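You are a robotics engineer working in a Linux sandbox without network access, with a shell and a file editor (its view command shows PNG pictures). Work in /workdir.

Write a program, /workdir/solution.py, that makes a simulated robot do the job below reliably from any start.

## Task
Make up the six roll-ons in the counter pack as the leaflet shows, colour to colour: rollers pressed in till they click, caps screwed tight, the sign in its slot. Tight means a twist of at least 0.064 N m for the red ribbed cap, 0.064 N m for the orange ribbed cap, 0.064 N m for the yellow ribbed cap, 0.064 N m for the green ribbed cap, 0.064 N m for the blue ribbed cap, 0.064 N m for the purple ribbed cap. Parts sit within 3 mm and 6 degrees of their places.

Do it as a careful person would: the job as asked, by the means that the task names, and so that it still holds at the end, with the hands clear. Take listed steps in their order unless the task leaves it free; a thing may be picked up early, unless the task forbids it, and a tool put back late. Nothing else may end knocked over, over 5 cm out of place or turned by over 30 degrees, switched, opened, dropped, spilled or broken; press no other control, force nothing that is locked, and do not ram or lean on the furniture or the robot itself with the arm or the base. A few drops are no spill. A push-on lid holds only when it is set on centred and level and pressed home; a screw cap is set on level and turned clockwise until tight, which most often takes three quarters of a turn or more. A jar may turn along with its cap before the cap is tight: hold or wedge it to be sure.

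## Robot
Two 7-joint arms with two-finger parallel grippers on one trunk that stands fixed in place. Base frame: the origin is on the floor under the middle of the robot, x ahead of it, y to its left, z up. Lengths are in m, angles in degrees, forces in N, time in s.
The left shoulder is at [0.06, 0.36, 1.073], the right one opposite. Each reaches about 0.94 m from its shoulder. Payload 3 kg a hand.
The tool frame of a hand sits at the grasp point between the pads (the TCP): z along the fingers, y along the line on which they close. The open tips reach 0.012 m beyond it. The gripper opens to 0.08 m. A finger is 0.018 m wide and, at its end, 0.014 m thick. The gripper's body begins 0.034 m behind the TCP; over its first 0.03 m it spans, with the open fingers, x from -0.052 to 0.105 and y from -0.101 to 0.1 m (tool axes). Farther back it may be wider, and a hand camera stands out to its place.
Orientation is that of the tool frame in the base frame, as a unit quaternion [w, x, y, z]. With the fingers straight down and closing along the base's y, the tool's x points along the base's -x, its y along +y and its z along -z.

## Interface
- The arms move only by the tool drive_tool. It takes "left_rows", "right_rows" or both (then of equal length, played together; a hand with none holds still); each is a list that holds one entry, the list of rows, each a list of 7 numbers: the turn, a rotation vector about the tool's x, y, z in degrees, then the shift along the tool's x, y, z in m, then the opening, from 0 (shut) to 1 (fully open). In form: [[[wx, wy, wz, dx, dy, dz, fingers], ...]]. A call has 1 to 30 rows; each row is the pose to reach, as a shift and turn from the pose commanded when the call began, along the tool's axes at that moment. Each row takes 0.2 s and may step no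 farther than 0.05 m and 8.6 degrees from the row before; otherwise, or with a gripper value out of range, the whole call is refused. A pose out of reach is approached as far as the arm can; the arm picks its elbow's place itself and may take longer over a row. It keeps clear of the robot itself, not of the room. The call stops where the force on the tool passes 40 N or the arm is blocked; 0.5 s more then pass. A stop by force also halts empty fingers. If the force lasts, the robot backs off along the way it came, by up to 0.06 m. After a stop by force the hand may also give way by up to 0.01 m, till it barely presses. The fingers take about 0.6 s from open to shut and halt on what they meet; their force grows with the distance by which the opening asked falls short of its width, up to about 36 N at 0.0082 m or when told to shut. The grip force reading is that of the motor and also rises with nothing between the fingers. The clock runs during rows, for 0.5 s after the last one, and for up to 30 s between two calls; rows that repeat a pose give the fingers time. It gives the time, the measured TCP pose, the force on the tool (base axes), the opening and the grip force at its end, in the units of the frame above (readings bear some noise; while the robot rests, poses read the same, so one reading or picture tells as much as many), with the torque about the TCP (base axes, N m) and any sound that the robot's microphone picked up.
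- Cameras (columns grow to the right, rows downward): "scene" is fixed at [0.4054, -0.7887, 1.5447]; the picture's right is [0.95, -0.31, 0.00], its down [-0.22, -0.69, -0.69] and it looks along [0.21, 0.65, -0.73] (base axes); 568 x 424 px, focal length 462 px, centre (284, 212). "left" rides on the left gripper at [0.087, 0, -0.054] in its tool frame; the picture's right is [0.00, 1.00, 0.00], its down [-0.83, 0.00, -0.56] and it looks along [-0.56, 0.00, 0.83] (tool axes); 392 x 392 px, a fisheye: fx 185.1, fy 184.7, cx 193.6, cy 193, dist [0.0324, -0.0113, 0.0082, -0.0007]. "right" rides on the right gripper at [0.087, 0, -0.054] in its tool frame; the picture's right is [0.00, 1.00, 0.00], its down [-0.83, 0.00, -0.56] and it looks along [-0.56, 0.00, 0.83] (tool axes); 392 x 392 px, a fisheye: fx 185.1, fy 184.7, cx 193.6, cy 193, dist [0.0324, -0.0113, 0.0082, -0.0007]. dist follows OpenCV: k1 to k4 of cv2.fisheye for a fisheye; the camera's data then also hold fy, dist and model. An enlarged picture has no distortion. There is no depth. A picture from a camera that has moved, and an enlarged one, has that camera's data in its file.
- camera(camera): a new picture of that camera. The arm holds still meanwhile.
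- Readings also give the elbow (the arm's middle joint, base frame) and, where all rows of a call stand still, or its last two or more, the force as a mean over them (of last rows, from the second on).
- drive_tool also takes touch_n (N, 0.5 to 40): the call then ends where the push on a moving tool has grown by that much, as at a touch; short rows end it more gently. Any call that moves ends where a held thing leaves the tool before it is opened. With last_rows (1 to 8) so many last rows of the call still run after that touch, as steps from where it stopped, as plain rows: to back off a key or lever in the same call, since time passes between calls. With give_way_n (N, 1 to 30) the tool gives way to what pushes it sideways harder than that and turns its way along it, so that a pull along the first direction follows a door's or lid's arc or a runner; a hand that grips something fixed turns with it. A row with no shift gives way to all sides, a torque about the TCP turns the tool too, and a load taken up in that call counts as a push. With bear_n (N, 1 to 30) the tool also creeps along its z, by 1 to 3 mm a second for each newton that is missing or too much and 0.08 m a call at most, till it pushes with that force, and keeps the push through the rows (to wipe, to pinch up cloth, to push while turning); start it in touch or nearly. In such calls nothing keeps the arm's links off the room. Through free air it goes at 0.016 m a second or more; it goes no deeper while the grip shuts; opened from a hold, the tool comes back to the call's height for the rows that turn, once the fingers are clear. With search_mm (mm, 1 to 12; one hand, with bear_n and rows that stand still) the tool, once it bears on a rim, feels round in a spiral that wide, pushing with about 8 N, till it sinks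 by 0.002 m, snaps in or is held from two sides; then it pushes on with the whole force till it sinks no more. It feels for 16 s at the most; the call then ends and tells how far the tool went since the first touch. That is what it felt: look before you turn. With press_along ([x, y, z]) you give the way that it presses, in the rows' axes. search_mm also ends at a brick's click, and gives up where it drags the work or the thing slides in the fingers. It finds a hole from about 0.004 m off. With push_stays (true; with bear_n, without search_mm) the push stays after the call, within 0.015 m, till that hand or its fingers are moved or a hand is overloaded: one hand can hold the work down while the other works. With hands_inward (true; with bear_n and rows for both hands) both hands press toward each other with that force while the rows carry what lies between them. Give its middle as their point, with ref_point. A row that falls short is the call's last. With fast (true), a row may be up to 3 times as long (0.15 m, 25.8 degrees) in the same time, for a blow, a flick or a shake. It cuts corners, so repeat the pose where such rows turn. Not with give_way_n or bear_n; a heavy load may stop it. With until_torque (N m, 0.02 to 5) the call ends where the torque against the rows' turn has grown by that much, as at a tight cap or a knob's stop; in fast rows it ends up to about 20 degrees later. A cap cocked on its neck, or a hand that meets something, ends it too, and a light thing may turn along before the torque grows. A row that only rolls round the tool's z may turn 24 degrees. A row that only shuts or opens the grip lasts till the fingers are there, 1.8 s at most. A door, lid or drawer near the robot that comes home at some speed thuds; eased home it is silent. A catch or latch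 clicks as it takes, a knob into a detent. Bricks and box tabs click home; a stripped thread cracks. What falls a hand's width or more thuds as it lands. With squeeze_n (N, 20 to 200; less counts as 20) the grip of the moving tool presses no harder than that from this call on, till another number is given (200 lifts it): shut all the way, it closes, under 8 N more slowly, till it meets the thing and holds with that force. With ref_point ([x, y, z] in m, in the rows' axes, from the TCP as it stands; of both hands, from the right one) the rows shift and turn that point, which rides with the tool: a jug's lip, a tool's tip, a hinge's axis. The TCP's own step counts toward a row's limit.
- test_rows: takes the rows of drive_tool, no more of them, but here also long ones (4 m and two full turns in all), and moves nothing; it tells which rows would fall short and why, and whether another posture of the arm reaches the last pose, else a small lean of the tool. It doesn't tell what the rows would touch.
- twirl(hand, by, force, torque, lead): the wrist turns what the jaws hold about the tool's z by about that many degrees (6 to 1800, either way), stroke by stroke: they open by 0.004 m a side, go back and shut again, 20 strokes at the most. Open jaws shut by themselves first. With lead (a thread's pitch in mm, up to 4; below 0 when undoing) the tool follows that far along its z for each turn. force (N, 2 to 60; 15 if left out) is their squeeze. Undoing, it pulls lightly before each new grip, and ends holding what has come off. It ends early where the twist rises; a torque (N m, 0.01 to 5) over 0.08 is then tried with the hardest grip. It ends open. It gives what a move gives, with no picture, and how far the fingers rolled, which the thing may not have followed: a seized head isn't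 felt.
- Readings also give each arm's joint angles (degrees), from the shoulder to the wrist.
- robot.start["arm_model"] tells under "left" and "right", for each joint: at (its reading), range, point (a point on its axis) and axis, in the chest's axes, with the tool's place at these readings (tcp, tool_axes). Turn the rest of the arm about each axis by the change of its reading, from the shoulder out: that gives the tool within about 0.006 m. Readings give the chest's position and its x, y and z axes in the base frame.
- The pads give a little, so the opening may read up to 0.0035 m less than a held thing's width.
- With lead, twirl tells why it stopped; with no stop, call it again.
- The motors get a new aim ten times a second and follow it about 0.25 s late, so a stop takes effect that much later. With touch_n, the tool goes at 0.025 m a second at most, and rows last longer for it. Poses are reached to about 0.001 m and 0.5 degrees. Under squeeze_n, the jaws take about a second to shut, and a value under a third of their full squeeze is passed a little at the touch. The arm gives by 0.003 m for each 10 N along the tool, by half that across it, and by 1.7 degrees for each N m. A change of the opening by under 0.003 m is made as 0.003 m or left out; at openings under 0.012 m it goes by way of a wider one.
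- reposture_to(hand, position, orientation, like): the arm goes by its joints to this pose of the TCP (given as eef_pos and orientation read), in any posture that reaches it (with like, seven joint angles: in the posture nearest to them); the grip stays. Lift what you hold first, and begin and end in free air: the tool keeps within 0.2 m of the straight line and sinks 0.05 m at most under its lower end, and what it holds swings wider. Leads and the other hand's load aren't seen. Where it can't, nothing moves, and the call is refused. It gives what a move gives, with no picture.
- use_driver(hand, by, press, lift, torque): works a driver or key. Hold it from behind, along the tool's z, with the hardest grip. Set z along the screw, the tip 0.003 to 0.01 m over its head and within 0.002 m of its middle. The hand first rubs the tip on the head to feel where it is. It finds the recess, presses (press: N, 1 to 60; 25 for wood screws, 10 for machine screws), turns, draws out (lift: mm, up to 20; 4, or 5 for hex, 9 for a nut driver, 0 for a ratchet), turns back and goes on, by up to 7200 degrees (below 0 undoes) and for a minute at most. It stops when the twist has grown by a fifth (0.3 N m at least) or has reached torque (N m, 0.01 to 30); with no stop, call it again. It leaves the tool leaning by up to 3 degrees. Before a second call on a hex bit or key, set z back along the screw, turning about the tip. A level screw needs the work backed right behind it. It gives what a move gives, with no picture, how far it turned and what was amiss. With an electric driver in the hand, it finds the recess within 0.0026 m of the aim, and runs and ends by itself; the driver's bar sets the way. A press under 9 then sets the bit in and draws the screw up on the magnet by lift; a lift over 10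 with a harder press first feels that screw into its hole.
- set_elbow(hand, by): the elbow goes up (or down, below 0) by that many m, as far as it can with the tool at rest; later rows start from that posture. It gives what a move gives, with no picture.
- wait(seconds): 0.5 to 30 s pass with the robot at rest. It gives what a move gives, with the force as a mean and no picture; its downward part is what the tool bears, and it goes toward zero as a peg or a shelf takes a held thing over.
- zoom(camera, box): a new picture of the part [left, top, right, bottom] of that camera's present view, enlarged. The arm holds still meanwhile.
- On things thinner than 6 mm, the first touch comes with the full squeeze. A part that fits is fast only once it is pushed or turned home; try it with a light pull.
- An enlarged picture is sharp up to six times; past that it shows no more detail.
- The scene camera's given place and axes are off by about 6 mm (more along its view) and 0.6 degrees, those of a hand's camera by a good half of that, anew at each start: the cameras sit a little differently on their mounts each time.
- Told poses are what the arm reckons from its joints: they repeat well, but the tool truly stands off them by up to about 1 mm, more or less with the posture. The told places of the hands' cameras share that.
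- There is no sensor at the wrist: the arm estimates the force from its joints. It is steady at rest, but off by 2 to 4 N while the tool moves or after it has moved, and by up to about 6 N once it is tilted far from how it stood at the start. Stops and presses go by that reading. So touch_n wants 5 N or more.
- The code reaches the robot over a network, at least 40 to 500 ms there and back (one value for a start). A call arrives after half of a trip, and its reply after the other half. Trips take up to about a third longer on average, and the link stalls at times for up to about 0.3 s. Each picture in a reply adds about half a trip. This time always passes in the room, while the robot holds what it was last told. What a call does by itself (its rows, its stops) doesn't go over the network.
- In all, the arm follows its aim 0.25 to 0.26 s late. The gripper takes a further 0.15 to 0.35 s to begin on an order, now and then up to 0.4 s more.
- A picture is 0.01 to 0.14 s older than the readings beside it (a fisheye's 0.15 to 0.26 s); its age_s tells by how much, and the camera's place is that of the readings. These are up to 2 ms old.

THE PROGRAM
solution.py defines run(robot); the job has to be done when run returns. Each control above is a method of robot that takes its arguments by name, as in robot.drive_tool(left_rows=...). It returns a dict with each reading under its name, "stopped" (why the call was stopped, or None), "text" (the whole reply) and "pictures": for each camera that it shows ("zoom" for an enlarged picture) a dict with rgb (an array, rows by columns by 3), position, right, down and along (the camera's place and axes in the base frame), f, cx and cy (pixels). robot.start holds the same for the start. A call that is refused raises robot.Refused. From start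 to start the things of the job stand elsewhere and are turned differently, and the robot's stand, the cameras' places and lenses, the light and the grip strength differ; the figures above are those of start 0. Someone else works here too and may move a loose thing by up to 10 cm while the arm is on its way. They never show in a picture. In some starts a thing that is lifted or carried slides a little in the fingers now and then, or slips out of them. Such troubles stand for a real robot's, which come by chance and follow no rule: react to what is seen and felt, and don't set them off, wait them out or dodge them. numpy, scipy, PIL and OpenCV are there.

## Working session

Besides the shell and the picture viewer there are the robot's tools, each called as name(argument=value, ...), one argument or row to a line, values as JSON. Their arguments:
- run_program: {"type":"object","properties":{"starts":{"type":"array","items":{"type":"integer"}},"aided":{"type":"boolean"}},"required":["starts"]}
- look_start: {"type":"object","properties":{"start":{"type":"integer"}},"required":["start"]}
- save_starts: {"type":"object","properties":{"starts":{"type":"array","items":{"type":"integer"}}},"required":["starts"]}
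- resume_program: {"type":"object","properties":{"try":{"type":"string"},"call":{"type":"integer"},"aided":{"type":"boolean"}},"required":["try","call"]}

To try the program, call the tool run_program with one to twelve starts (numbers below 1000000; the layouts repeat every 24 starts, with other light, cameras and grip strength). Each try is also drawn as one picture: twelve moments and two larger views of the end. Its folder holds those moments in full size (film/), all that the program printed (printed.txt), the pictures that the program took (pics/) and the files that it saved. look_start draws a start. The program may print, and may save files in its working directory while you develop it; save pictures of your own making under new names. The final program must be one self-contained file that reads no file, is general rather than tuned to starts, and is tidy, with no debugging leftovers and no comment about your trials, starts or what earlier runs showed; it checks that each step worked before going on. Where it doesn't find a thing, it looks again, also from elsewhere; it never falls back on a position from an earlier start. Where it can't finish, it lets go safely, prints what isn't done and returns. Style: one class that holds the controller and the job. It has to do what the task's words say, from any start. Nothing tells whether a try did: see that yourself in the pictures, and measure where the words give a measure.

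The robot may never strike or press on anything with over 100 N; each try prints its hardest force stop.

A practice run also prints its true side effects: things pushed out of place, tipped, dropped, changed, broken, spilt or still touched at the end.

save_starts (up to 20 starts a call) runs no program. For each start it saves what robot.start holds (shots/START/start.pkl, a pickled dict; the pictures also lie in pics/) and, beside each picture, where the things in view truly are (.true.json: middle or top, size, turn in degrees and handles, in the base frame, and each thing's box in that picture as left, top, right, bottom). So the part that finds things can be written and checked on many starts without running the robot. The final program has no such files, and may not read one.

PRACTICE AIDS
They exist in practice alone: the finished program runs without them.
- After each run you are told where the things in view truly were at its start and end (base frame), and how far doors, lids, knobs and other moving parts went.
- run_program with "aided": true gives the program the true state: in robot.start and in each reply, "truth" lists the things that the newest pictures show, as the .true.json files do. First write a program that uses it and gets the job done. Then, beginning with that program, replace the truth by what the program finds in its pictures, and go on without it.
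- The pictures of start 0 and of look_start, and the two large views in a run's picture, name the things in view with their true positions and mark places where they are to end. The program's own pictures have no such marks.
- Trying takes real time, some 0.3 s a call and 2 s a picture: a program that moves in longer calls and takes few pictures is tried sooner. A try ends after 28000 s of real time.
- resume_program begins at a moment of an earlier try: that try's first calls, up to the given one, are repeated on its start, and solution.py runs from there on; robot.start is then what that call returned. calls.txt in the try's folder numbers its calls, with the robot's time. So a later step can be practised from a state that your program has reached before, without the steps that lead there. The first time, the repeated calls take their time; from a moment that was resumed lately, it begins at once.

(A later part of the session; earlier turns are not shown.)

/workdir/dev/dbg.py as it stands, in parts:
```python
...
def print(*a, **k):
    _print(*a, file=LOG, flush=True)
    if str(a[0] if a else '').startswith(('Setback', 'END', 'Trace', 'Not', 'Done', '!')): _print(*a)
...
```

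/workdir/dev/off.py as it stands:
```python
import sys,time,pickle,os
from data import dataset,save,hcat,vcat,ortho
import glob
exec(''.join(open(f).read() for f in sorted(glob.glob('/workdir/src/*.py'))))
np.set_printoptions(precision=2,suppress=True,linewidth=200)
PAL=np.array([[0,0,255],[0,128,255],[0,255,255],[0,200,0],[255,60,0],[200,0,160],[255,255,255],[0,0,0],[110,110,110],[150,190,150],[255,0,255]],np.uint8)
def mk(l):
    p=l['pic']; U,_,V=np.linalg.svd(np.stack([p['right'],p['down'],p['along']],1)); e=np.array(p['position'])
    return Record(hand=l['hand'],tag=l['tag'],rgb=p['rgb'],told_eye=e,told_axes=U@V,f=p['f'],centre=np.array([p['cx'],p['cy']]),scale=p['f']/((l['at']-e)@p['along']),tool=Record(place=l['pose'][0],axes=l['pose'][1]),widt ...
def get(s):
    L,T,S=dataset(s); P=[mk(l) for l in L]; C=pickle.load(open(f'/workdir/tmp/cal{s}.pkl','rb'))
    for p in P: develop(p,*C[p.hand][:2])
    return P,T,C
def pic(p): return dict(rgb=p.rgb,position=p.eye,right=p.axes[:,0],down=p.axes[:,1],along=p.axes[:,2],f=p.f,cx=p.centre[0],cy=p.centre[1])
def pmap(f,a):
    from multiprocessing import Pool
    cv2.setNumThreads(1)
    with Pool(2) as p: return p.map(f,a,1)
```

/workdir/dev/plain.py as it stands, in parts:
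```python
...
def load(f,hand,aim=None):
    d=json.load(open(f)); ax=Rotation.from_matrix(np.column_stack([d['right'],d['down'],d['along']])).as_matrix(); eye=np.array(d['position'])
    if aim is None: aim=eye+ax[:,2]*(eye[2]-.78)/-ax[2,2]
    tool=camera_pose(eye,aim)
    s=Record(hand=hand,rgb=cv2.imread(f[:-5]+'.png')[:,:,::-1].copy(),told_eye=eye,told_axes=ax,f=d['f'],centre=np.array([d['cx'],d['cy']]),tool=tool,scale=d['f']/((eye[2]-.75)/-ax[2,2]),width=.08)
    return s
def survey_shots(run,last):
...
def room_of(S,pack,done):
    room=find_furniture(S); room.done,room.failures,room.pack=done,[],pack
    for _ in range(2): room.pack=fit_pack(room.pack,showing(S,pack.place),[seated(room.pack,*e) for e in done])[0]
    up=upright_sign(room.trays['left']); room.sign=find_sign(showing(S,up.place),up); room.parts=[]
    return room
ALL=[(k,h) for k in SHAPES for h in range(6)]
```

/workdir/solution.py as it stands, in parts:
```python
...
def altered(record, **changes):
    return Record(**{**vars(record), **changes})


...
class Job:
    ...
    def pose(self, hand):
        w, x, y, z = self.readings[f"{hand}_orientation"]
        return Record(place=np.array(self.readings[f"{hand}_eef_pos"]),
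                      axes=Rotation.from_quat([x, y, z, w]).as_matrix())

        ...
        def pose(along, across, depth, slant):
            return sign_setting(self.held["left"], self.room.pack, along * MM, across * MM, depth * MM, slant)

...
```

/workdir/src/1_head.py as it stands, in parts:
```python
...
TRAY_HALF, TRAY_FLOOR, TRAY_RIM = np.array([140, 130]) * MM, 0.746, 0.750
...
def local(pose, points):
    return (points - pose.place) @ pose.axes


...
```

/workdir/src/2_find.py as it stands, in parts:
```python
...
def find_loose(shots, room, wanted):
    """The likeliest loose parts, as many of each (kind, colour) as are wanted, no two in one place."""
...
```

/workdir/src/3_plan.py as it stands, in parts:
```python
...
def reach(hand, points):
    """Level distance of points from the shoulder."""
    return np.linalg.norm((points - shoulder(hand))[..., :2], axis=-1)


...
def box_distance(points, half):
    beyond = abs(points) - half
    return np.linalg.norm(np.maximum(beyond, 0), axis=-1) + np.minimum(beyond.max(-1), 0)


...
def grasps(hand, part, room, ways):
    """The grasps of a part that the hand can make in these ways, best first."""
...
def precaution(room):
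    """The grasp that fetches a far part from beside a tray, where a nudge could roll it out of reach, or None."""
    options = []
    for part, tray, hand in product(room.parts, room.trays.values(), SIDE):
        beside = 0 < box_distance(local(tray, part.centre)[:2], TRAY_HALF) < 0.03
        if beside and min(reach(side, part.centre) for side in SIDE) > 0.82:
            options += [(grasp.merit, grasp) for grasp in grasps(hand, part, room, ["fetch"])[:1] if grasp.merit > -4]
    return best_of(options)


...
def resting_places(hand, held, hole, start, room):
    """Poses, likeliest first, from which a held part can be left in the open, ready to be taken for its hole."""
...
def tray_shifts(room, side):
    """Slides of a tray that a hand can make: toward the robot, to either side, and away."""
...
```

resume_program(
  try="053_start48",
  call=470,
  aided=true,
)

```text
start 48: the program ran to its end; ended at 1332 s after 220 calls; force stops 0; side effects: none; picture: runs/067_start48/film.png
truly, at the start (base frame, m): counter pack middle [0.683, -0.067, 0.755], turned 71.0 degrees; red slim bottle middle [0.76, 0.17, 0.756], turned 178.0 degrees; orange slim bottle middle [0.611, 0.29, 0.778], turned -165.0 degrees; yellow slim bottle middle [0.762, 0.332, 0.778], turned 135.0 degrees; green slim bottle middle [0.608, 0.369, 0.778], turned 92.0 degrees; blue slim bottle middle [0.546, 0.139, 0.772], turned 137.0 degrees; purple slim bottle middle [0.721, 0.117, 0.757], turned -21.0 degrees; black sign middle [0.813, 0.259, 0.805], turned -89.0 degrees; roller plug middle [0.594, -0.321, 0.753], turned 84.0 degrees; red ribbed cap middle [0.579, -0.463, 0.756], turned -164.0 degrees; roller plug middle [0.826, -0.223, 0.747], turned 122.0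 degrees; orange ribbed cap middle [0.731, -0.475, 0.757], turned -111.0 degrees; roller plug middle [0.545, -0.249, 0.747], turned 64.0 degrees; yellow ribbed cap middle [0.659, -0.223, 0.75], turned 170.0 degrees; roller plug middle [0.676, -0.274, 0.753], turned -108.0 degrees; green ribbed cap middle [0.811, -0.517, 0.75], turned 95.0 degrees
truly, at the end (base frame, m): counter pack middle [0.651, -0.042, 0.755], turned 73.0 degrees; red slim bottle middle [0.62, -0.097, 0.778], turned -101.0 degrees; orange slim bottle middle [0.638, -0.038, 0.778], turned 47.0 degrees; yellow slim bottle middle [0.656, 0.022, 0.778], turned -14.0 degrees; green slim bottle middle [0.667, -0.112, 0.778], turned -57.0 degrees; blue slim bottle middle [0.686, -0.053, 0.778], turned -12.0 degrees; purple slim bottle middle [0.704, 0.007, 0.778], turned -115.0 degrees; black sign middle [0.603, -0.027, 0.807], turned -107.0 degrees; roller plug middle [0.594, -0.321, 0.753], turned 84.0 degrees; red ribbed cap middle [0.579, -0.463, 0.756], turned -164.0 degrees; roller plug middle [0.826, -0.223, 0.747], turned 122.0 degrees; orange ribbed cap middle [0.731, -0.475, 0.757], turned -111.0 degrees; roller plug middle [0.545, -0.249, 0.747], turned 64.0 degrees; yellow ribbed cap middle [0.659, -0.223, 0.75], turned 170.0 degrees; green ribbed cap middle [0.811, -0.517, 0.75], turned 95.0 degrees; roller plug middle [0.804, -0.308, 0.753], turned -34.0 degrees
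!  inspected [813.7 258.7 805.5] lean 2 top to 1 err [ 0.3  0.3 -0.5] 4
! lifted F [-0.6  0.3 -1.8] err [0.6 0.8 0.4] tilt 0
! resting z 15.667105291073199 F [-1.9  0.2  7.5]
! squared F [-1.2  0.5 -2.1] err [-0.2 -0.1  0. ] tilt 0
!  inspected [814.4 258.3 805.5] lean 4 top to 0 err [-0.4  0.7 -0.5] 5
! lifted F [-1.6 -0.4 -1.4] err [ 0.5 11.6 -6.2] tilt 14
! resting z 15.399195376268608 F [-0.3  0.4  7.3]
! squared F [-0.2 -0.4 -2.4] err [-0.1  1.   0.2] tilt 0
! COCKED
!  surveyed [810.4 264.6 814.2] lean 7 top to -92 err [ 0.6  0.4 -0.2] 7
!  inspected [810.4 264.1 814.4] lean 7 top to -102 err [ 0.6  0.9 -0.4] 7
!  pinched edge 0 lean 7 plan [30.   0.  45.5] held True
!  gauged [570.5 149.8 954.2] lean 0 top to 65 err [ 0.5  0.2 -0.2] 0
!  in hand [29.8  0.  45.9] [ 0. -0. -1.]
!  surveyed [602.6 -26.3 807.5] lean 1 top to 163 err [ 0.4 -0.7 -0.5] 2
! True True
END 690 calls t 1330.9 cpu 58 done 6 fast 6 sign True
```

```bash
cd /workdir; export OMP_NUM_THREADS=1 OPENBLAS_NUM_THREADS=1; cat > /tmp/t2.py <<'E'
exec(open('/workdir/dev/plain.py').read())
S,pack,cal=survey_shots('066_start135',203); room=room_of(S,pack,[]); room.parts=find_loose(S,room,[(k,None if k=='plug' else h) for k,h in ALL])
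pickle.dump(room,open('/workdir/tmp/room135b.pkl','wb'))
for rnd in range(2):
  for p in room.parts:
    if p.centre[0]>.86 and p.centre[1]<0: print(p.kind,p.colour,p.centre*1e3,p.axis,reach('right',p.centre),box_distance(local(room.trays['right'],p.centre)[:2],TRAY_HALF),[round(g.merit,2) for g in grasps('right',p,room,['fetch'])[:3]])
  room.parts=[p for p in room.parts if (p.kind,p.colour)!=('cap',3)]
print(list(tray_shifts(room,'right')))
E
python3 /tmp/t2.py; grep -h -o "pick [a-z]* fetch m-[0-9.]*" runs/05[0-2]*/log.txt | sed 's/.*m-//' | sort -n | awk '{a[int($1)]++} END{for(k in a) print k,a[k]}' | sort -n
```

```text
cap 3 [ 918.81 -222.88  750.5 ] [-0.24 -0.97 -0.  ] 0.8696862681756146 0.02642412379608086 [np.float64(-3.56), np.float64(-4.07), np.float64(-4.19)]
cap 5 [ 911.79 -164.35  750.5 ] [ 0.24  0.97 -0.  ] 0.8739652389517614 0.019059632293103645 [np.float64(-5.65), np.float64(-5.82), np.float64(-6.08)]
cap 5 [ 911.79 -164.35  750.5 ] [ 0.24  0.97 -0.  ] 0.8739652389517614 0.019059632293103645 [np.float64(-5.65), np.float64(-5.82), np.float64(-6.08)]
[]
0 23
1 20
2 13
3 8
4 2
5 3
6 1
```

```bash
cd /workdir; grep -h -A6 "pick [a-z]* [a-z ]* m-[4-9]" runs/04[0-9]*/log.txt runs/05[0-2]*/log.txt | grep -v "touch\|^--" | cut -c1-130 | grep -A2 "m-[4-9]" | head -70
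```

```text
[254 t606 c66 q-6,-1] pick left fetch m-4.8 bottle0 [760.5 170.1 755.9] yaw-16 lean20
  grip 18.8 F[3.1 2.1 0.3]
[263 t627 c66 q-14,-1] set_down left
--
[678 t1400 c114 q-1,-14] pick right fetch m-4.5 cap5 [ 920.3 -224.3  750.5] yaw129 lean41
  grip 28.6 F[-0.1  1.6 -1.3]
[686 t1419 c114 q-1,3] set_down right
--
[944 t1763 c189 q54,22] pick left fetch m-6.4 plugNone [614.6 -25.3 747.2] yaw-1 lean10
  grip 19.4 F[0.6 0.8 1.1]
[953 t1780 c189 q48,22] set_down left
--
[928 t1900 c198 q60,-1] pick left fetch m-4.8 cap1 [546.9 -12.1 750.5] yaw-68 lean41
  grip 19.6 F[ 0.8 -1.4  2.2]
[936 t1920 c198 q35,-1] set_down left
--
[878 t1766 c225 q-5,-0] pick left fetch m-5.6 plugNone [602.4 -82.5 753.2] yaw83 lean0
  grip 13.2 F[-4.1 -2.3 -0.6]
[886 t1787 c225 q1,-0] set_down left
--
[1016 t2026 c263 q-1,26] pick right fetch m-5.9 plugNone [806.2 -76.1 753.2] yaw94 lean40
  grip 12.6 F[-1.4  1.   1.9]
[1024 t2043 c263 q-1,7] set_down right
--
[1008 t2206 c235 q-1,31] pick right fetch m-5.5 cap0 [ 650.8 -138.9  756.5] yaw-97 lean41
  grip 27.6 F[-1.5  0.   3. ]
[1016 t2226 c235 q-1,26] set_down right
--
[849 t1978 c150 q-1,-14] pick right fetch m-5.0 cap5 [ 919.7 -225.9  750.5] yaw129 lean41
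  grip 28.5 F[ 0.1 -1.9 -1.1]
[858 t2002 c150 q-1,4] set_down right
--
[603 t1071 c194 q-14,21] pick left fetch m-4.1 bottle2 [769.2 487.6 755.9] yaw129 lean51
  grip 63.8 F[-0.7 -1.6 -3.2]
[612 t1090 c194 q-4,20] set_down left
--
[649 t1240 c241 q-10,-1] pick left fetch m-4.7 bottle3 [765.5 511.6 755.9] yaw113 lean0
  grip 64.4 F[-1.9  0.7  0.4]
[658 t1258 c241 q-14,-1] set_down left
--
[1677 t3361 c219 q22,12] pick right fetch m-5.5 cap4 [ 660.5 -221.4  761. ] yaw-60 lean32
  grip 32.6 F[-3.5  0.7 -2.5]
[1686 t3382 c219 q22,8] set_down right
--
[1076 t2030 c178 q-1,21] pick right fetch m-5.2 plugNone [ 942.8 -295.   747.2] yaw111 lean50
  grip 14.5 F[-0.4  0.1  2.1]
[1084 t2048 c178 q-1,-0] set_down right
--
[354 t832 c98 q16,19] pick left fetch m-6.7 bottle5 [755.2 254.2 755.9] yaw-130 lean20
  grip 64.2 F[-1.9  0.   0.4]
[363 t854 c98 q16,19] set_down left
```

```bash
cd /workdir; export OMP_NUM_THREADS=1 OPENBLAS_NUM_THREADS=1; sed -i 's/\["fetch"\])\[:1\] if grasp.merit > -4\]/["fetch"])[:1] if grasp.merit > -6]/' src/3_plan.py; grep -n "merit > -6" src/3_plan.py; python3 dev/build.py final; python3 dev/lint.py; awk 'length>120' solution.py | wc -l; cp solution.py tmp/solution_068.py; rm -rf tmp/src_068; cp -r src tmp/src_068
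cat > /tmp/t2.py <<'E'
exec(open('/workdir/dev/plain.py').read())
room=pickle.load(open('/workdir/tmp/room135b.pkl','rb'))
for i in range(3):
    g=precaution(room); print(g and (g.hand,g.part.kind,g.part.colour,g.part.centre,g.merit))
    if g:
        held=altered(g.held); rest=altered(room,parts=[p for p in room.parts if p is not g.part])
        poses=list(islice(resting_places(g.hand,held,g.part.colour,g.pose.place,rest),100)); print(len(poses),max(reach('right',p.place) for p in poses))
        room=rest
E
python3 /tmp/t2.py
```

```text
261:            options += [(grasp.merit, grasp) for grasp in grasps(hand, part, room, ["fetch"])[:1] if grasp.merit > -6]
unused top ['run']
unused methods ['__init__']
unused fields []
no doc ['__init__']
2177 lines
0
('right', 'cap', 3, array([ 0.92, -0.22,  0.75]), np.float64(-3.556710514343961))
100 0.7440463649041845
('right', 'cap', 5, array([ 0.91, -0.16,  0.75]), np.float64(-5.648218353126396))
100 0.762759768992231
None
```

run_program(
  starts=[136,137,138,139,140,141,142,143,144,145],
)

```text
start 136: the program ran to its end; ended at 3781 s after 1774 calls; force stops 0; side effects: none; picture: runs/068_start136/film.png
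truly, at the start (base frame, m): counter pack middle [0.673, 0.115, 0.755], turned -93.0 degrees; red slim bottle middle [0.749, 0.421, 0.778], turned 1.0 degrees; orange slim bottle middle [0.547, 0.319, 0.772], turned 99.0 degrees; yellow slim bottle middle [0.608, 0.497, 0.766], turned -35.0 degrees; green slim bottle middle [0.681, 0.338, 0.778], turned 5.0 degrees; blue slim bottle middle [0.701, 0.256, 0.75], turned -6.0 degrees; purple slim bottle middle [0.717, 0.579, 0.757], turned -17.0 degrees; black sign middle [0.801, 0.435, 0.805], turned -90.0 degrees; roller plug middle [0.548, -0.21, 0.747], turned -133.0 degrees; red ribbed cap middle [0.774, -0.32, 0.75], turned 162.0 degrees; roller plug middle [0.86, -0.093, 0.747], turned 146.0 degrees; orange ribbed cap middle [0.583, -0.17, 0.757], turned 7.0 degrees; roller plug middle [0.763, -0.203, 0.753], turned 109.0 degrees; yellow ribbed cap middle [0.785, -0.271, 0.757], turned 62.0 degrees; roller plug middle [0.81, -0.11, 0.753], turned 82.0 degrees; green ribbed cap middle [0.556, -0.032, 0.75], turned -131.0 degrees
truly, at the end (base frame, m): counter pack middle [0.618, 0.096, 0.755], turned -94.0 degrees; red slim bottle middle [0.635, 0.157, 0.778], turned 37.0 degrees; orange slim bottle middle [0.632, 0.096, 0.778], turned -58.0 degrees; yellow slim bottle middle [0.628, 0.034, 0.778], turned 163.0 degrees; green slim bottle middle [0.586, 0.16, 0.778], turned 55.0 degrees; blue slim bottle middle [0.582, 0.099, 0.778], turned 126.0 degrees; purple slim bottle middle [0.578, 0.037, 0.778], turned -138.0 degrees; black sign middle [0.667, 0.093, 0.807], turned -94.0 degrees; roller plug middle [0.635, 0.157, 0.813], turned 9.0 degrees; red ribbed cap middle [0.635, 0.157, 0.814], turned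 18.0 degrees; roller plug middle [0.578, 0.037, 0.813], turned -25.0 degrees; orange ribbed cap middle [0.632, 0.096, 0.814], turned -36.0 degrees; roller plug middle [0.582, 0.099, 0.813], turned -7.0 degrees; yellow ribbed cap middle [0.628, 0.034, 0.814], turned -44.0 degrees; roller plug middle [0.632, 0.096, 0.813], turned -13.0 degrees; green ribbed cap middle [0.586, 0.16, 0.814], turned -7.0 degrees
Setback: the bottle has moved.
Done.

start 137: the program ran to its end; ended at 3973 s after 1947 calls; force stops 0; side effects: none; picture: runs/068_start137/film.png
truly, at the start (base frame, m): counter pack middle [0.781, 0.227, 0.755], turned -176.0 degrees; red slim bottle middle [0.746, 0.56, 0.778], turned -83.0 degrees; orange slim bottle middle [0.573, 0.356, 0.782], turned -67.0 degrees; yellow slim bottle middle [0.682, 0.63, 0.772], turned 172.0 degrees; green slim bottle middle [0.766, 0.374, 0.778], turned 10.0 degrees; blue slim bottle middle [0.588, 0.464, 0.778], turned -174.0 degrees; purple slim bottle middle [0.75, 0.519, 0.778], turned 175.0 degrees; black sign middle [0.801, 0.485, 0.805], turned -90.0 degrees; roller plug middle [0.656, -0.089, 0.753], turned 74.0 degrees; red ribbed cap middle [0.712, 0.006, 0.756], turned 167.0 degrees; roller plug middle [0.694, -0.243, 0.747], turned -4.0 degrees; orange ribbed cap middle [0.6, -0.223, 0.756], turned -91.0 degrees; roller plug middle [0.587, -0.07, 0.753], turned -14.0 degrees; yellow ribbed cap middle [0.857, -0.208, 0.75], turned -60.0 degrees; roller plug middle [0.606, -0.133, 0.753], turned -4.0 degrees; green ribbed cap middle [0.659, 0.001, 0.757], turned 136.0 degrees
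truly, at the end (base frame, m): counter pack middle [0.634, 0.119, 0.755], turned -175.0 degrees; red slim bottle middle [0.698, 0.11, 0.778], turned 178.0 degrees; orange slim bottle middle [0.636, 0.104, 0.778], turned -28.0 degrees; yellow slim bottle middle [0.574, 0.099, 0.778], turned 20.0 degrees; green slim bottle middle [0.693, 0.161, 0.778], turned -40.0 degrees; blue slim bottle middle [0.631, 0.154, 0.778], turned -120.0 degrees; purple slim bottle middle [0.569, 0.149, 0.778], turned 49.0 degrees; black sign middle [0.638, 0.07, 0.807], turned -175.0 degrees; roller plug middle [0.569, 0.149, 0.813], turned 15.0 degrees; red ribbed cap middle [0.698, 0.11, 0.814], turned -8.0 degrees; orange ribbed cap middle [0.636, 0.104, 0.814], turned 78.0 degrees; roller plug middle [0.698, 0.11, 0.813], turned 17.0 degrees; yellow ribbed cap middle [0.574, 0.099, 0.814], turned -12.0 degrees; roller plug middle [0.693, 0.161, 0.813], turned -29.0 degrees; green ribbed cap middle [0.693, 0.161, 0.814], turned -12.0 degrees; roller plug middle [0.631, 0.154, 0.813], turned -87.0 degrees
Setback: there is no way to grasp a plug.
Setback: the fingers met something beside the plug.
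Done.

start 138: the program ran to its end; ended at 3794 s after 1860 calls; force stops 0; side effects: none; picture: runs/068_start138/film.png
truly, at the start (base frame, m): counter pack middle [0.762, 0.035, 0.755], turned 22.0 degrees; red slim bottle middle [0.647, 0.302, 0.778], turned 116.0 degrees; orange slim bottle middle [0.635, 0.192, 0.772], turned -84.0 degrees; yellow slim bottle middle [0.826, 0.417, 0.756], turned 0.0 degrees; green slim bottle middle [0.829, 0.166, 0.75], turned 178.0 degrees; blue slim bottle middle [0.907, 0.237, 0.772], turned 108.0 degrees; purple slim bottle middle [0.749, 0.5, 0.75], turned 1.0 degrees; black sign middle [0.851, 0.335, 0.805], turned -90.0 degrees; roller plug middle [0.833, -0.299, 0.753], turned -178.0 degrees; red ribbed cap middle [0.846, -0.174, 0.757], turned -96.0 degrees; roller plug middle [0.799, -0.325, 0.753], turned -40.0 degrees; orange ribbed cap middle [0.838, -0.264, 0.757], turned 32.0 degrees; roller plug middle [0.638, -0.196, 0.753], turned -126.0 degrees; yellow ribbed cap middle [0.801, -0.375, 0.757], turned 76.0 degrees; roller plug middle [0.716, -0.423, 0.747], turned -15.0 degrees; green ribbed cap middle [0.637, -0.259, 0.757], turned -151.0 degrees
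truly, at the end (base frame, m): counter pack middle [0.693, 0.039, 0.755], turned 21.0 degrees; red slim bottle middle [0.63, 0.03, 0.778], turned -38.0 degrees; orange slim bottle middle [0.688, 0.052, 0.778], turned 128.0 degrees; yellow slim bottle middle [0.747, 0.074, 0.778], turned 122.0 degrees; green slim bottle middle [0.647, -0.017, 0.778], turned 152.0 degrees; blue slim bottle middle [0.705, 0.005, 0.778], turned 55.0 degrees; purple slim bottle middle [0.763, 0.027, 0.778], turned -8.0 degrees; black sign middle [0.676, 0.083, 0.807], turned 21.0 degrees; roller plug middle [0.688, 0.052, 0.813], turned 14.0 degrees; red ribbed cap middle [0.63, 0.03, 0.814], turned 77.0 degrees; roller plug middle [0.705, 0.005, 0.813], turned 12.0 degrees; orange ribbed cap middle [0.688, 0.052, 0.814], turned 19.0 degrees; roller plug middle [0.763, 0.027, 0.813], turned -26.0 degrees; yellow ribbed cap middle [0.747, 0.074, 0.814], turned 84.0 degrees; roller plug middle [0.63, 0.03, 0.813], turned 55.0 degrees; green ribbed cap middle [0.647, -0.017, 0.814], turned -167.0 degrees
Done.

start 139: the program ran to its end; ended at 3670 s after 1866 calls; force stops 0; side effects: none; picture: runs/068_start139/film.png
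truly, at the start (base frame, m): counter pack middle [0.754, 0.124, 0.755], turned -58.0 degrees; red slim bottle middle [0.613, 0.296, 0.782], turned -81.0 degrees; orange slim bottle middle [0.592, 0.578, 0.75], turned -170.0 degrees; yellow slim bottle middle [0.646, 0.383, 0.778], turned -118.0 degrees; green slim bottle middle [0.658, 0.591, 0.75], turned 10.0 degrees; blue slim bottle middle [0.627, 0.472, 0.778], turned 40.0 degrees; purple slim bottle middle [0.639, 0.428, 0.778], turned -38.0 degrees; black sign middle [0.827, 0.444, 0.805], turned -80.0 degrees; roller plug middle [0.725, 0.012, 0.747], turned 87.0 degrees; red ribbed cap middle [0.816, 0.029, 0.751], turned 68.0 degrees; roller plug middle [0.739, -0.325, 0.747], turned 73.0 degrees; orange ribbed cap middle [0.593, -0.208, 0.757], turned -107.0 degrees; roller plug middle [0.545, -0.228, 0.747], turned -143.0 degrees; yellow ribbed cap middle [0.804, -0.278, 0.757], turned 169.0 degrees; roller plug middle [0.555, -0.011, 0.747], turned 23.0 degrees; green ribbed cap middle [0.719, -0.269, 0.757], turned -174.0 degrees
truly, at the end (base frame, m): counter pack middle [0.627, 0.148, 0.755], turned -58.0 degrees; red slim bottle middle [0.606, 0.207, 0.778], turned -59.0 degrees; orange slim bottle middle [0.639, 0.155, 0.778], turned -42.0 degrees; yellow slim bottle middle [0.672, 0.102, 0.778], turned -89.0 degrees; green slim bottle middle [0.564, 0.181, 0.778], turned 156.0 degrees; blue slim bottle middle [0.596, 0.129, 0.778], turned -132.0 degrees; purple slim bottle middle [0.629, 0.075, 0.778], turned 160.0 degrees; black sign middle [0.669, 0.173, 0.807], turned -58.0 degrees; orange ribbed cap middle [0.639, 0.155, 0.814], turned 19.0 degrees; roller plug middle [0.606, 0.207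, 0.813], turned 109.0 degrees; yellow ribbed cap middle [0.672, 0.102, 0.814], turned -8.0 degrees; roller plug middle [0.629, 0.076, 0.813], turned -138.0 degrees; green ribbed cap middle [0.564, 0.181, 0.814], turned -2.0 degrees; roller plug middle [0.564, 0.181, 0.813], turned 25.0 degrees; blue ribbed cap middle [0.596, 0.129, 0.814], turned 82.0 degrees; roller plug middle [0.672, 0.102, 0.813], turned -54.0 degrees
Setback: the grip on the bottle reads 0.0 mm.
Done.

start 140: the program ran to its end; ended at 3935 s after 1753 calls; force stops 0; side effects: none; picture: runs/068_start140/film.png
truly, at the start (base frame, m): counter pack middle [0.732, 0.029, 0.755], turned -66.0 degrees; red slim bottle middle [0.582, 0.256, 0.778], turned 130.0 degrees; orange slim bottle middle [0.87, 0.292, 0.75], turned 91.0 degrees; yellow slim bottle middle [0.82, 0.381, 0.782], turned -104.0 degrees; green slim bottle middle [0.749, 0.285, 0.778], turned 93.0 degrees; blue slim bottle middle [0.693, 0.433, 0.778], turned -129.0 degrees; purple slim bottle middle [0.594, 0.193, 0.782], turned 131.0 degrees; black sign middle [0.78, 0.322, 0.805], turned -90.0 degrees; roller plug middle [0.7, -0.508, 0.747], turned -162.0 degrees; red ribbed cap middle [0.771, -0.225, 0.757], turned -80.0 degrees; roller plug middle [0.545, -0.285, 0.747], turned 142.0 degrees; orange ribbed cap middle [0.806, -0.42, 0.757], turned 73.0 degrees; roller plug middle [0.707, -0.221, 0.753], turned -160.0 degrees; yellow ribbed cap middle [0.649, -0.423, 0.756], turned 147.0 degrees; green ribbed cap middle [0.724, -0.263, 0.757], turned 15.0 degrees; blue ribbed cap middle [0.86, -0.241, 0.75], turned -56.0 degrees
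truly, at the end (base frame, m): counter pack middle [0.699, 0.038, 0.755], turned -65.0 degrees; red slim bottle middle [0.685, 0.1, 0.778], turned 27.0 degrees; orange slim bottle middle [0.711, 0.044, 0.778], turned -80.0 degrees; yellow slim bottle middle [0.738, -0.013, 0.778], turned -130.0 degrees; green slim bottle middle [0.64, 0.078, 0.778], turned 156.0 degrees; blue slim bottle middle [0.666, 0.023, 0.778], turned -144.0 degrees; purple slim bottle middle [0.693, -0.034, 0.778], turned -75.0 degrees; black sign middle [0.745, 0.059, 0.807], turned -65.0 degrees; roller plug middle [0.738, -0.013, 0.813], turned -99.0 degrees; red ribbed cap middle [0.685, 0.1, 0.814], turned -67.0 degrees; roller plug middle [0.693, -0.034, 0.813], turned 0.0 degrees; orange ribbed cap middle [0.711, 0.044, 0.814], turned 142.0 degrees; yellow ribbed cap middle [0.738, -0.013, 0.814], turned -12.0 degrees; green ribbed cap middle [0.64, 0.078, 0.814], turned 20.0 degrees; blue ribbed cap middle [0.666, 0.023, 0.814], turned 46.0 degrees; purple ribbed cap middle [0.693, -0.034, 0.814], turned 149.0 degrees
Setback: the cap slipped out of the fingers.
Done.

start 141: the program ran to its end; ended at 3968 s after 1671 calls; force stops 0; side effects: none; picture: runs/068_start141/film.png
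truly, at the start (base frame, m): counter pack middle [0.685, 0.074, 0.755], turned -161.0 degrees; red slim bottle middle [0.687, 0.361, 0.778], turned 13.0 degrees; orange slim bottle middle [0.762, 0.353, 0.778], turned 3.0 degrees; yellow slim bottle middle [0.79, 0.221, 0.778], turned -29.0 degrees; green slim bottle middle [0.611, 0.409, 0.778], turned 104.0 degrees; blue slim bottle middle [0.546, 0.32, 0.772], turned 49.0 degrees; purple slim bottle middle [0.682, 0.482, 0.772], turned 177.0 degrees; black sign middle [0.801, 0.335, 0.805], turned -90.0 degrees; roller plug middle [0.821, -0.27, 0.753], turned -151.0 degrees; red ribbed cap middle [0.811, -0.329, 0.757], turned -130.0 degrees; roller plug middle [0.772, -0.38, 0.753], turned 158.0 degrees; orange ribbed cap middle [0.58, -0.375, 0.757], turned -172.0 degrees; roller plug middle [0.786, -0.198, 0.753], turned -156.0 degrees; yellow ribbed cap middle [0.776, -0.124, 0.75], turned 13.0 degrees; roller plug middle [0.594, -0.329, 0.753], turned 81.0 degrees; green ribbed cap middle [0.824, -0.381, 0.757], turned 179.0 degrees
truly, at the end (base frame, m): counter pack middle [0.638, 0.039, 0.755], turned -163.0 degrees; red slim bottle middle [0.701, 0.044, 0.778], turned -100.0 degrees; orange slim bottle middle [0.642, 0.026, 0.778], turned 73.0 degrees; yellow slim bottle middle [0.582, 0.008, 0.778], turned -19.0 degrees; green slim bottle middle [0.686, 0.092, 0.778], turned -40.0 degrees; blue slim bottle middle [0.627, 0.074, 0.778], turned -100.0 degrees; purple slim bottle middle [0.568, 0.056, 0.778], turned 26.0 degrees; black sign middle [0.653, -0.009, 0.807], turned -163.0 degrees; red ribbed cap middle [0.701, 0.044, 0.814], turned 19.0 degrees; roller plug middle [0.627, 0.074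, 0.813], turned 117.0 degrees; orange ribbed cap middle [0.642, 0.026, 0.814], turned -45.0 degrees; yellow ribbed cap middle [0.582, 0.008, 0.814], turned 13.0 degrees; roller plug middle [0.701, 0.044, 0.813], turned 15.0 degrees; green ribbed cap middle [0.686, 0.092, 0.814], turned -97.0 degrees; roller plug middle [0.582, 0.008, 0.813], turned 8.0 degrees; blue ribbed cap middle [0.627, 0.074, 0.814], turned -132.0 degrees
Setback: the plug has moved.
Done.

start 142: the program ran to its end; ended at 4529 s after 2118 calls; force stops 0; side effects: none; picture: runs/068_start142/film.png
truly, at the start (base frame, m): counter pack middle [0.722, 0.121, 0.755], turned 54.0 degrees; red slim bottle middle [0.871, 0.553, 0.75], turned -89.0 degrees; orange slim bottle middle [0.652, 0.313, 0.756], turned 55.0 degrees; yellow slim bottle middle [0.77, 0.427, 0.778], turned 162.0 degrees; green slim bottle middle [0.685, 0.575, 0.778], turned -97.0 degrees; blue slim bottle middle [0.587, 0.359, 0.778], turned -129.0 degrees; purple slim bottle middle [0.852, 0.292, 0.772], turned 83.0 degrees; black sign middle [0.799, 0.474, 0.805], turned -85.0 degrees; roller plug middle [0.589, -0.07, 0.753], turned -33.0 degrees; red ribbed cap middle [0.871, -0.057, 0.751], turned -4.0 degrees; roller plug middle [0.642, -0.035, 0.747], turned -179.0 degrees; orange ribbed cap middle [0.545, 0.027, 0.75], turned -88.0 degrees; roller plug middle [0.705, -0.334, 0.747], turned -70.0 degrees; yellow ribbed cap middle [0.651, -0.344, 0.751], turned -132.0 degrees; roller plug middle [0.782, -0.153, 0.753], turned -121.0 degrees; green ribbed cap middle [0.86, -0.173, 0.751], turned -20.0 degrees
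truly, at the end (base frame, m): counter pack middle [0.639, 0.133, 0.755], turned 52.0 degrees; red slim bottle middle [0.589, 0.091, 0.778], turned 108.0 degrees; orange slim bottle middle [0.628, 0.141, 0.778], turned -176.0 degrees; yellow slim bottle middle [0.666, 0.19, 0.778], turned -50.0 degrees; green slim bottle middle [0.629, 0.061, 0.778], turned 86.0 degrees; blue slim bottle middle [0.668, 0.11, 0.778], turned 89.0 degrees; purple slim bottle middle [0.705, 0.16, 0.778], turned -91.0 degrees; black sign middle [0.6, 0.163, 0.807], turned 52.0 degrees; roller plug middle [0.666, 0.19, 0.813], turned -126.0 degrees; red ribbed cap middle [0.589, 0.091, 0.814], turned 163.0 degrees; roller plug middle [0.628, 0.141, 0.813], turned 16.0 degrees; orange ribbed cap middle [0.628, 0.141, 0.814], turned -40.0 degrees; roller plug middle [0.589, 0.091, 0.813], turned 121.0 degrees; yellow ribbed cap middle [0.666, 0.19, 0.814], turned -173.0 degrees; roller plug middle [0.668, 0.11, 0.813], turned -9.0 degrees; green ribbed cap middle [0.629, 0.061, 0.814], turned 45.0 degrees
Setback: the cap does not go in.
Done.

start 143: the program ran to its end; ended at 3862 s after 1823 calls; force stops 0; side effects: none; picture: runs/068_start143/film.png
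truly, at the start (base frame, m): counter pack middle [0.73, 0.037, 0.755], turned -2.0 degrees; red slim bottle middle [0.768, 0.367, 0.778], turned 143.0 degrees; orange slim bottle middle [0.884, 0.402, 0.75], turned -90.0 degrees; yellow slim bottle middle [0.776, 0.238, 0.772], turned 54.0 degrees; green slim bottle middle [0.769, 0.433, 0.778], turned 145.0 degrees; blue slim bottle middle [0.684, 0.445, 0.778], turned 111.0 degrees; purple slim bottle middle [0.593, 0.269, 0.778], turned 116.0 degrees; black sign middle [0.801, 0.385, 0.805], turned -90.0 degrees; roller plug middle [0.74, -0.08, 0.747], turned 2.0 degrees; red ribbed cap middle [0.794, -0.21, 0.757], turned -100.0 degrees; roller plug middle [0.798, -0.07, 0.747], turned -123.0 degrees; orange ribbed cap middle [0.543, -0.141, 0.75], turned -97.0 degrees; roller plug middle [0.61, -0.222, 0.753], turned -9.0 degrees; yellow ribbed cap middle [0.57, -0.066, 0.75], turned 44.0 degrees; roller plug middle [0.582, -0.286, 0.753], turned -62.0 degrees; green ribbed cap middle [0.829, -0.252, 0.757], turned 3.0 degrees
truly, at the end (base frame, m): counter pack middle [0.669, 0.022, 0.755], turned -2.0 degrees; red slim bottle middle [0.607, 0.038, 0.778], turned -171.0 degrees; orange slim bottle middle [0.669, 0.036, 0.778], turned 145.0 degrees; yellow slim bottle middle [0.731, 0.034, 0.778], turned 76.0 degrees; green slim bottle middle [0.606, -0.012, 0.778], turned -172.0 degrees; blue slim bottle middle [0.668, -0.014, 0.778], turned -38.0 degrees; purple slim bottle middle [0.729, -0.016, 0.778], turned 152.0 degrees; black sign middle [0.67, 0.071, 0.807], turned -1.0 degrees; roller plug middle [0.668, -0.014, 0.813], turned 15.0 degrees; red ribbed cap middle [0.607, 0.038, 0.814],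 turned -13.0 degrees; roller plug middle [0.669, 0.036, 0.813], turned -98.0 degrees; orange ribbed cap middle [0.669, 0.036, 0.814], turned 50.0 degrees; roller plug middle [0.607, 0.038, 0.813], turned 63.0 degrees; yellow ribbed cap middle [0.731, 0.034, 0.814], turned -12.0 degrees; roller plug middle [0.729, -0.016, 0.813], turned -17.0 degrees; green ribbed cap middle [0.606, -0.012, 0.814], turned 12.0 degrees
Setback: the plug slipped out of the fingers.
Setback: the plug slipped out of the fingers.
Done.

start 144: the program ran to its end; ended at 3757 s after 1871 calls; force stops 0; side effects: none; picture: runs/068_start144/film.png
truly, at the start (base frame, m): counter pack middle [0.683, -0.067, 0.755], turned 71.0 degrees; red slim bottle middle [0.76, 0.17, 0.756], turned 178.0 degrees; orange slim bottle middle [0.611, 0.29, 0.778], turned -165.0 degrees; yellow slim bottle middle [0.762, 0.332, 0.778], turned 135.0 degrees; green slim bottle middle [0.608, 0.369, 0.778], turned 92.0 degrees; blue slim bottle middle [0.546, 0.139, 0.772], turned 137.0 degrees; purple slim bottle middle [0.721, 0.117, 0.757], turned -21.0 degrees; black sign middle [0.813, 0.259, 0.805], turned -89.0 degrees; roller plug middle [0.594, -0.321, 0.753], turned 84.0 degrees; red ribbed cap middle [0.579, -0.463, 0.756], turned -164.0 degrees; roller plug middle [0.826, -0.223, 0.747], turned 122.0 degrees; orange ribbed cap middle [0.731, -0.475, 0.757], turned -111.0 degrees; roller plug middle [0.545, -0.249, 0.747], turned 64.0 degrees; yellow ribbed cap middle [0.659, -0.223, 0.75], turned 170.0 degrees; roller plug middle [0.676, -0.274, 0.753], turned -108.0 degrees; green ribbed cap middle [0.811, -0.517, 0.75], turned 95.0 degrees
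truly, at the end (base frame, m): counter pack middle [0.663, -0.038, 0.755], turned 72.0 degrees; red slim bottle middle [0.631, -0.093, 0.778], turned -93.0 degrees; orange slim bottle middle [0.65, -0.034, 0.778], turned -176.0 degrees; yellow slim bottle middle [0.669, 0.025, 0.778], turned -12.0 degrees; green slim bottle middle [0.679, -0.109, 0.778], turned -62.0 degrees; blue slim bottle middle [0.698, -0.05, 0.778], turned -12.0 degrees; purple slim bottle middle [0.717, 0.01, 0.778], turned -112.0 degrees; black sign middle [0.618, -0.024, 0.807], turned 72.0 degrees; roller plug middle [0.65, -0.034, 0.813], turned 131.0 degrees; red ribbed cap middle [0.631, -0.093, 0.814], turned 8.0 degrees; roller plug middle [0.669, 0.025, 0.813], turned 125.0 degrees; orange ribbed cap middle [0.65, -0.034, 0.814], turned 34.0 degrees; roller plug middle [0.698, -0.05, 0.813], turned -56.0 degrees; yellow ribbed cap middle [0.669, 0.025, 0.814], turned 19.0 degrees; roller plug middle [0.717, 0.01, 0.813], turned -6.0 degrees; green ribbed cap middle [0.679, -0.109, 0.814], turned 10.0 degrees
Setback: it found no way there; nothing moved.
Setback: it found no way there; nothing moved.
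Done.

start 145: the program ran to its end; ended at 3866 s after 2038 calls; force stops 0; side effects: none; picture: runs/068_start145/film.png
truly, at the start (base frame, m): counter pack middle [0.8, 0.14, 0.755], turned 72.0 degrees; red slim bottle middle [0.912, 0.488, 0.772], turned 129.0 degrees; orange slim bottle middle [0.596, 0.434, 0.772], turned -155.0 degrees; yellow slim bottle middle [0.626, 0.351, 0.756], turned 2.0 degrees; green slim bottle middle [0.655, 0.413, 0.778], turned 123.0 degrees; blue slim bottle middle [0.739, 0.335, 0.778], turned 81.0 degrees; purple slim bottle middle [0.659, 0.374, 0.778], turned -56.0 degrees; black sign middle [0.851, 0.435, 0.805], turned -90.0 degrees; roller plug middle [0.83, -0.223, 0.753], turned 71.0 degrees; red ribbed cap middle [0.586, -0.045, 0.75], turned -110.0 degrees; roller plug middle [0.678, -0.29, 0.753], turned 4.0 degrees; orange ribbed cap middle [0.805, -0.084, 0.757], turned -175.0 degrees; roller plug middle [0.693, -0.074, 0.753], turned 91.0 degrees; yellow ribbed cap middle [0.764, -0.213, 0.757], turned 180.0 degrees; roller plug middle [0.907, -0.247, 0.747], turned 5.0 degrees; green ribbed cap middle [0.762, -0.324, 0.75], turned -58.0 degrees
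truly, at the end (base frame, m): counter pack middle [0.66, 0.076, 0.755], turned 72.0 degrees; red slim bottle middle [0.627, 0.022, 0.778], turned 121.0 degrees; orange slim bottle middle [0.647, 0.08, 0.778], turned 92.0 degrees; yellow slim bottle middle [0.666, 0.139, 0.778], turned 22.0 degrees; green slim bottle middle [0.674, 0.006, 0.778], turned -70.0 degrees; blue slim bottle middle [0.694, 0.065, 0.778], turned 62.0 degrees; purple slim bottle middle [0.714, 0.123, 0.778], turned 150.0 degrees; black sign middle [0.614, 0.092, 0.807], turned 72.0 degrees; roller plug middle [0.627, 0.022, 0.813], turned 17.0 degrees; red ribbed cap middle [0.627, 0.022, 0.814], turned 21.0 degrees; roller plug middle [0.694, 0.065, 0.813], turned 14.0 degrees; orange ribbed cap middle [0.647, 0.08, 0.814], turned -40.0 degrees; roller plug middle [0.647, 0.08, 0.813], turned 144.0 degrees; yellow ribbed cap middle [0.666, 0.139, 0.814], turned -5.0 degrees; green ribbed cap middle [0.674, 0.006, 0.814], turned 17.0 degrees; roller plug middle [0.666, 0.139, 0.813], turned 48.0 degrees
Setback: the plug has moved.
Done.
```

```bash
cd /workdir; export OMP_NUM_THREADS=1 OPENBLAS_NUM_THREADS=1; cmp solution.py tmp/solution_068.py && cmp solution.py runs/068_start145/solution.py && echo same
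python3 dev/end_sheet.py 068 136:0.618,0.096,-94 137:0.634,0.119,-175 138:0.693,0.039,21 139:0.627,0.148,-58 140:0.699,0.038,-65 141:0.638,0.039,-163 142:0.639,0.133,52 143:0.669,0.022,-2 144:0.663,-0.038,72 145:0.66,0.076,72
python3 - <<'E'
import numpy as np
D={136:((.618,.096,-94),[(.635,.157),(.632,.096),(.628,.034),(.586,.16),(.582,.099),(.578,.037)],(.667,.093,-94)),
137:((.634,.119,-175),[(.698,.11),(.636,.104),(.574,.099),(.693,.161),(.631,.154),(.569,.149)],(.638,.07,-175)),
138:((.693,.039,21),[(.63,.03),(.688,.052),(.747,.074),(.647,-.017),(.705,.005),(.763,.027)],(.676,.083,21)),
139:((.627,.148,-58),[(.606,.207),(.639,.155),(.672,.102),(.564,.181),(.596,.129),(.629,.075)],(.669,.173,-58)),
140:((.699,.038,-65),[(.685,.1),(.711,.044),(.738,-.013),(.64,.078),(.666,.023),(.693,-.034)],(.745,.059,-65)),
141:((.638,.039,-163),[(.701,.044),(.642,.026),(.582,.008),(.686,.092),(.627,.074),(.568,.056)],(.653,-.009,-163)),
142:((.639,.133,52),[(.589,.091),(.628,.141),(.666,.19),(.629,.061),(.668,.11),(.705,.16)],(.6,.163,52)),
143:((.669,.022,-2),[(.607,.038),(.669,.036),(.731,.034),(.606,-.012),(.668,-.014),(.729,-.016)],(.67,.071,-1)),
144:((.663,-.038,72),[(.631,-.093),(.65,-.034),(.669,.025),(.679,-.109),(.698,-.05),(.717,.01)],(.618,-.024,72)),
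145:((.66,.076,72),[(.627,.022),(.647,.08),(.666,.139),(.674,.006),(.694,.065),(.714,.123)],(.614,.092,72))}
H=np.array([[x,y] for y in (14,-36) for x in (-62,0,62)])/1e3
for s,((x,y,a),B,(sx,sy,sa)) in D.items():
    c,n=np.cos(np.radians(a)),np.sin(np.radians(a)); R=np.array([[c,-n],[n,c]])
    print(s,'bottles max %.1f mm'%(1e3*np.linalg.norm((np.array(B)-[x,y])@R-H,axis=1).max()),'sign',np.round(1e3*((np.array([sx,sy])-[x,y])@R-[0,.049]),1),sa-a)
E
```

```text
same
136 bottles max 1.3 mm sign [-0.4  0.1] 0
137 bottles max 1.3 mm sign [0.3 0.2] 0
138 bottles max 1.2 mm sign [-0.1 -1.8] 0
139 bottles max 1.4 mm sign [ 1.1 -0.1] 0
140 bottles max 1.0 mm sign [0.4 1.6] 0
141 bottles max 1.0 mm sign [-0.3  1.3] 0
142 bottles max 1.9 mm sign [-0.4  0.2] 0
143 bottles max 0.7 mm sign [-0.7  0. ] 1
144 bottles max 1.3 mm sign [-0.6 -1.9] 0
145 bottles max 1.1 mm sign [ 1.  -0.3] 0
```

View /workdir/tmp/end.png

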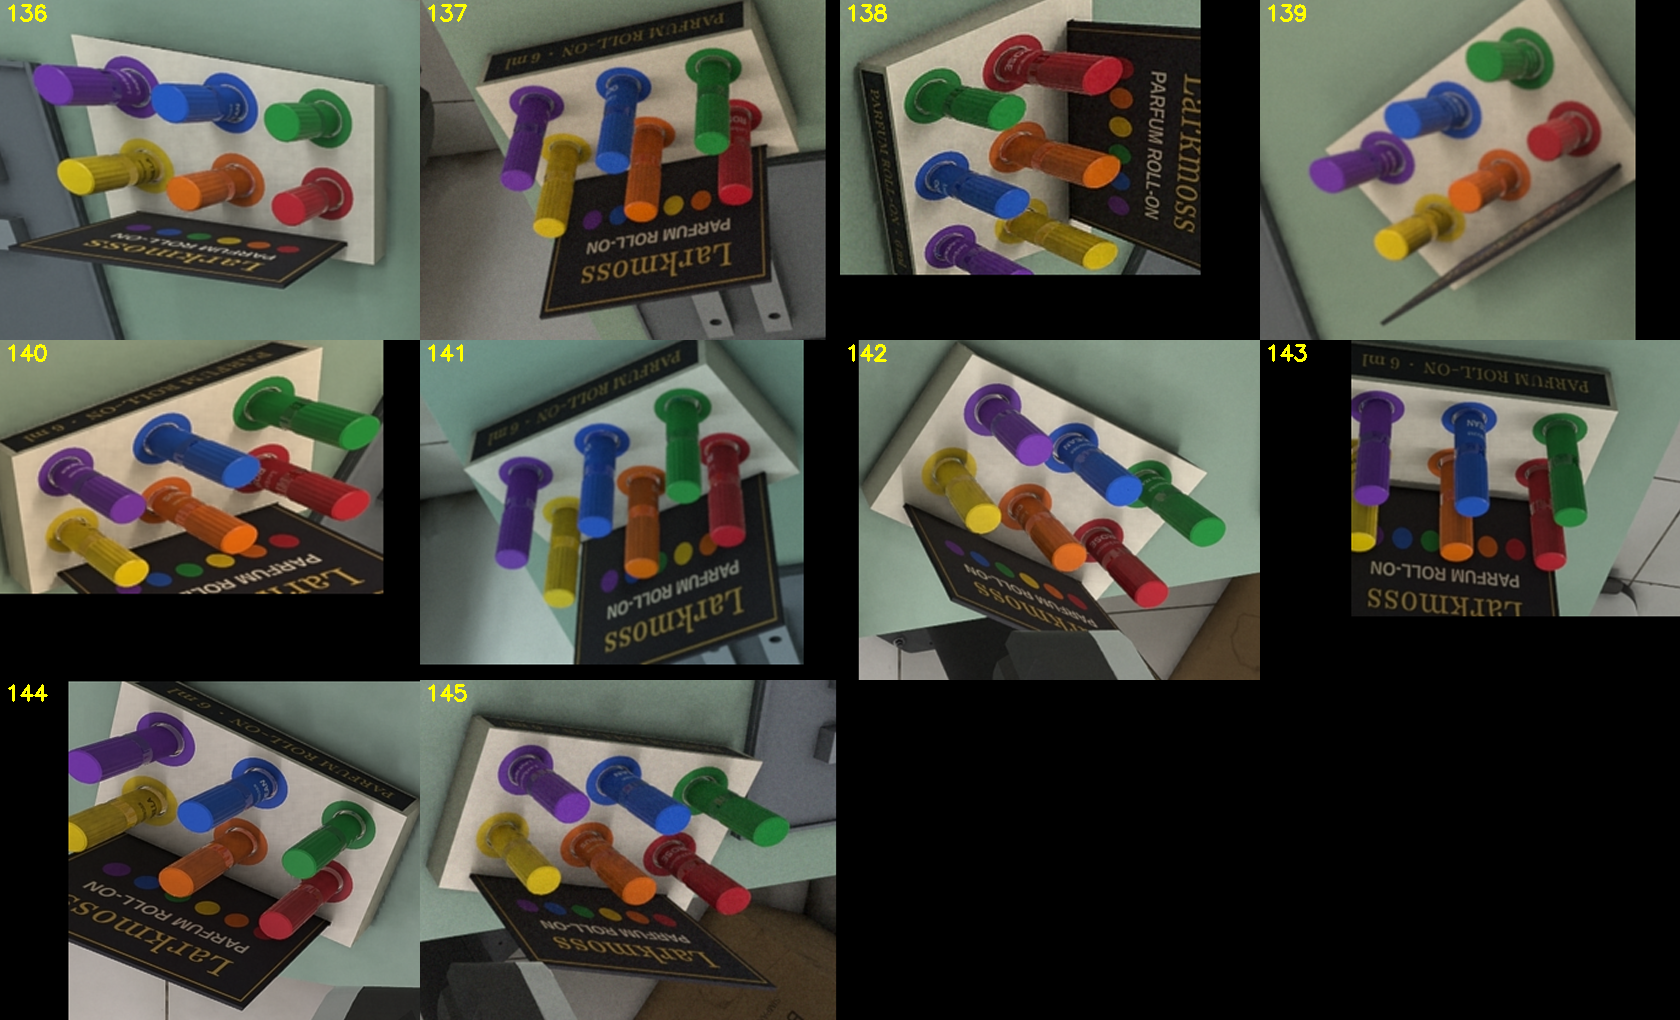

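```bash
cd /workdir && cmp solution.py tmp/solution_068.py && echo identical && python3 -c "import ast;ast.parse(open('solution.py').read());print('parses')" && wc -l solution.py && grep -nE "open\(|pickle|truth|imwrite|\.save\(" solution.py | head
```

```text
identical
parses
2176 solution.py
```

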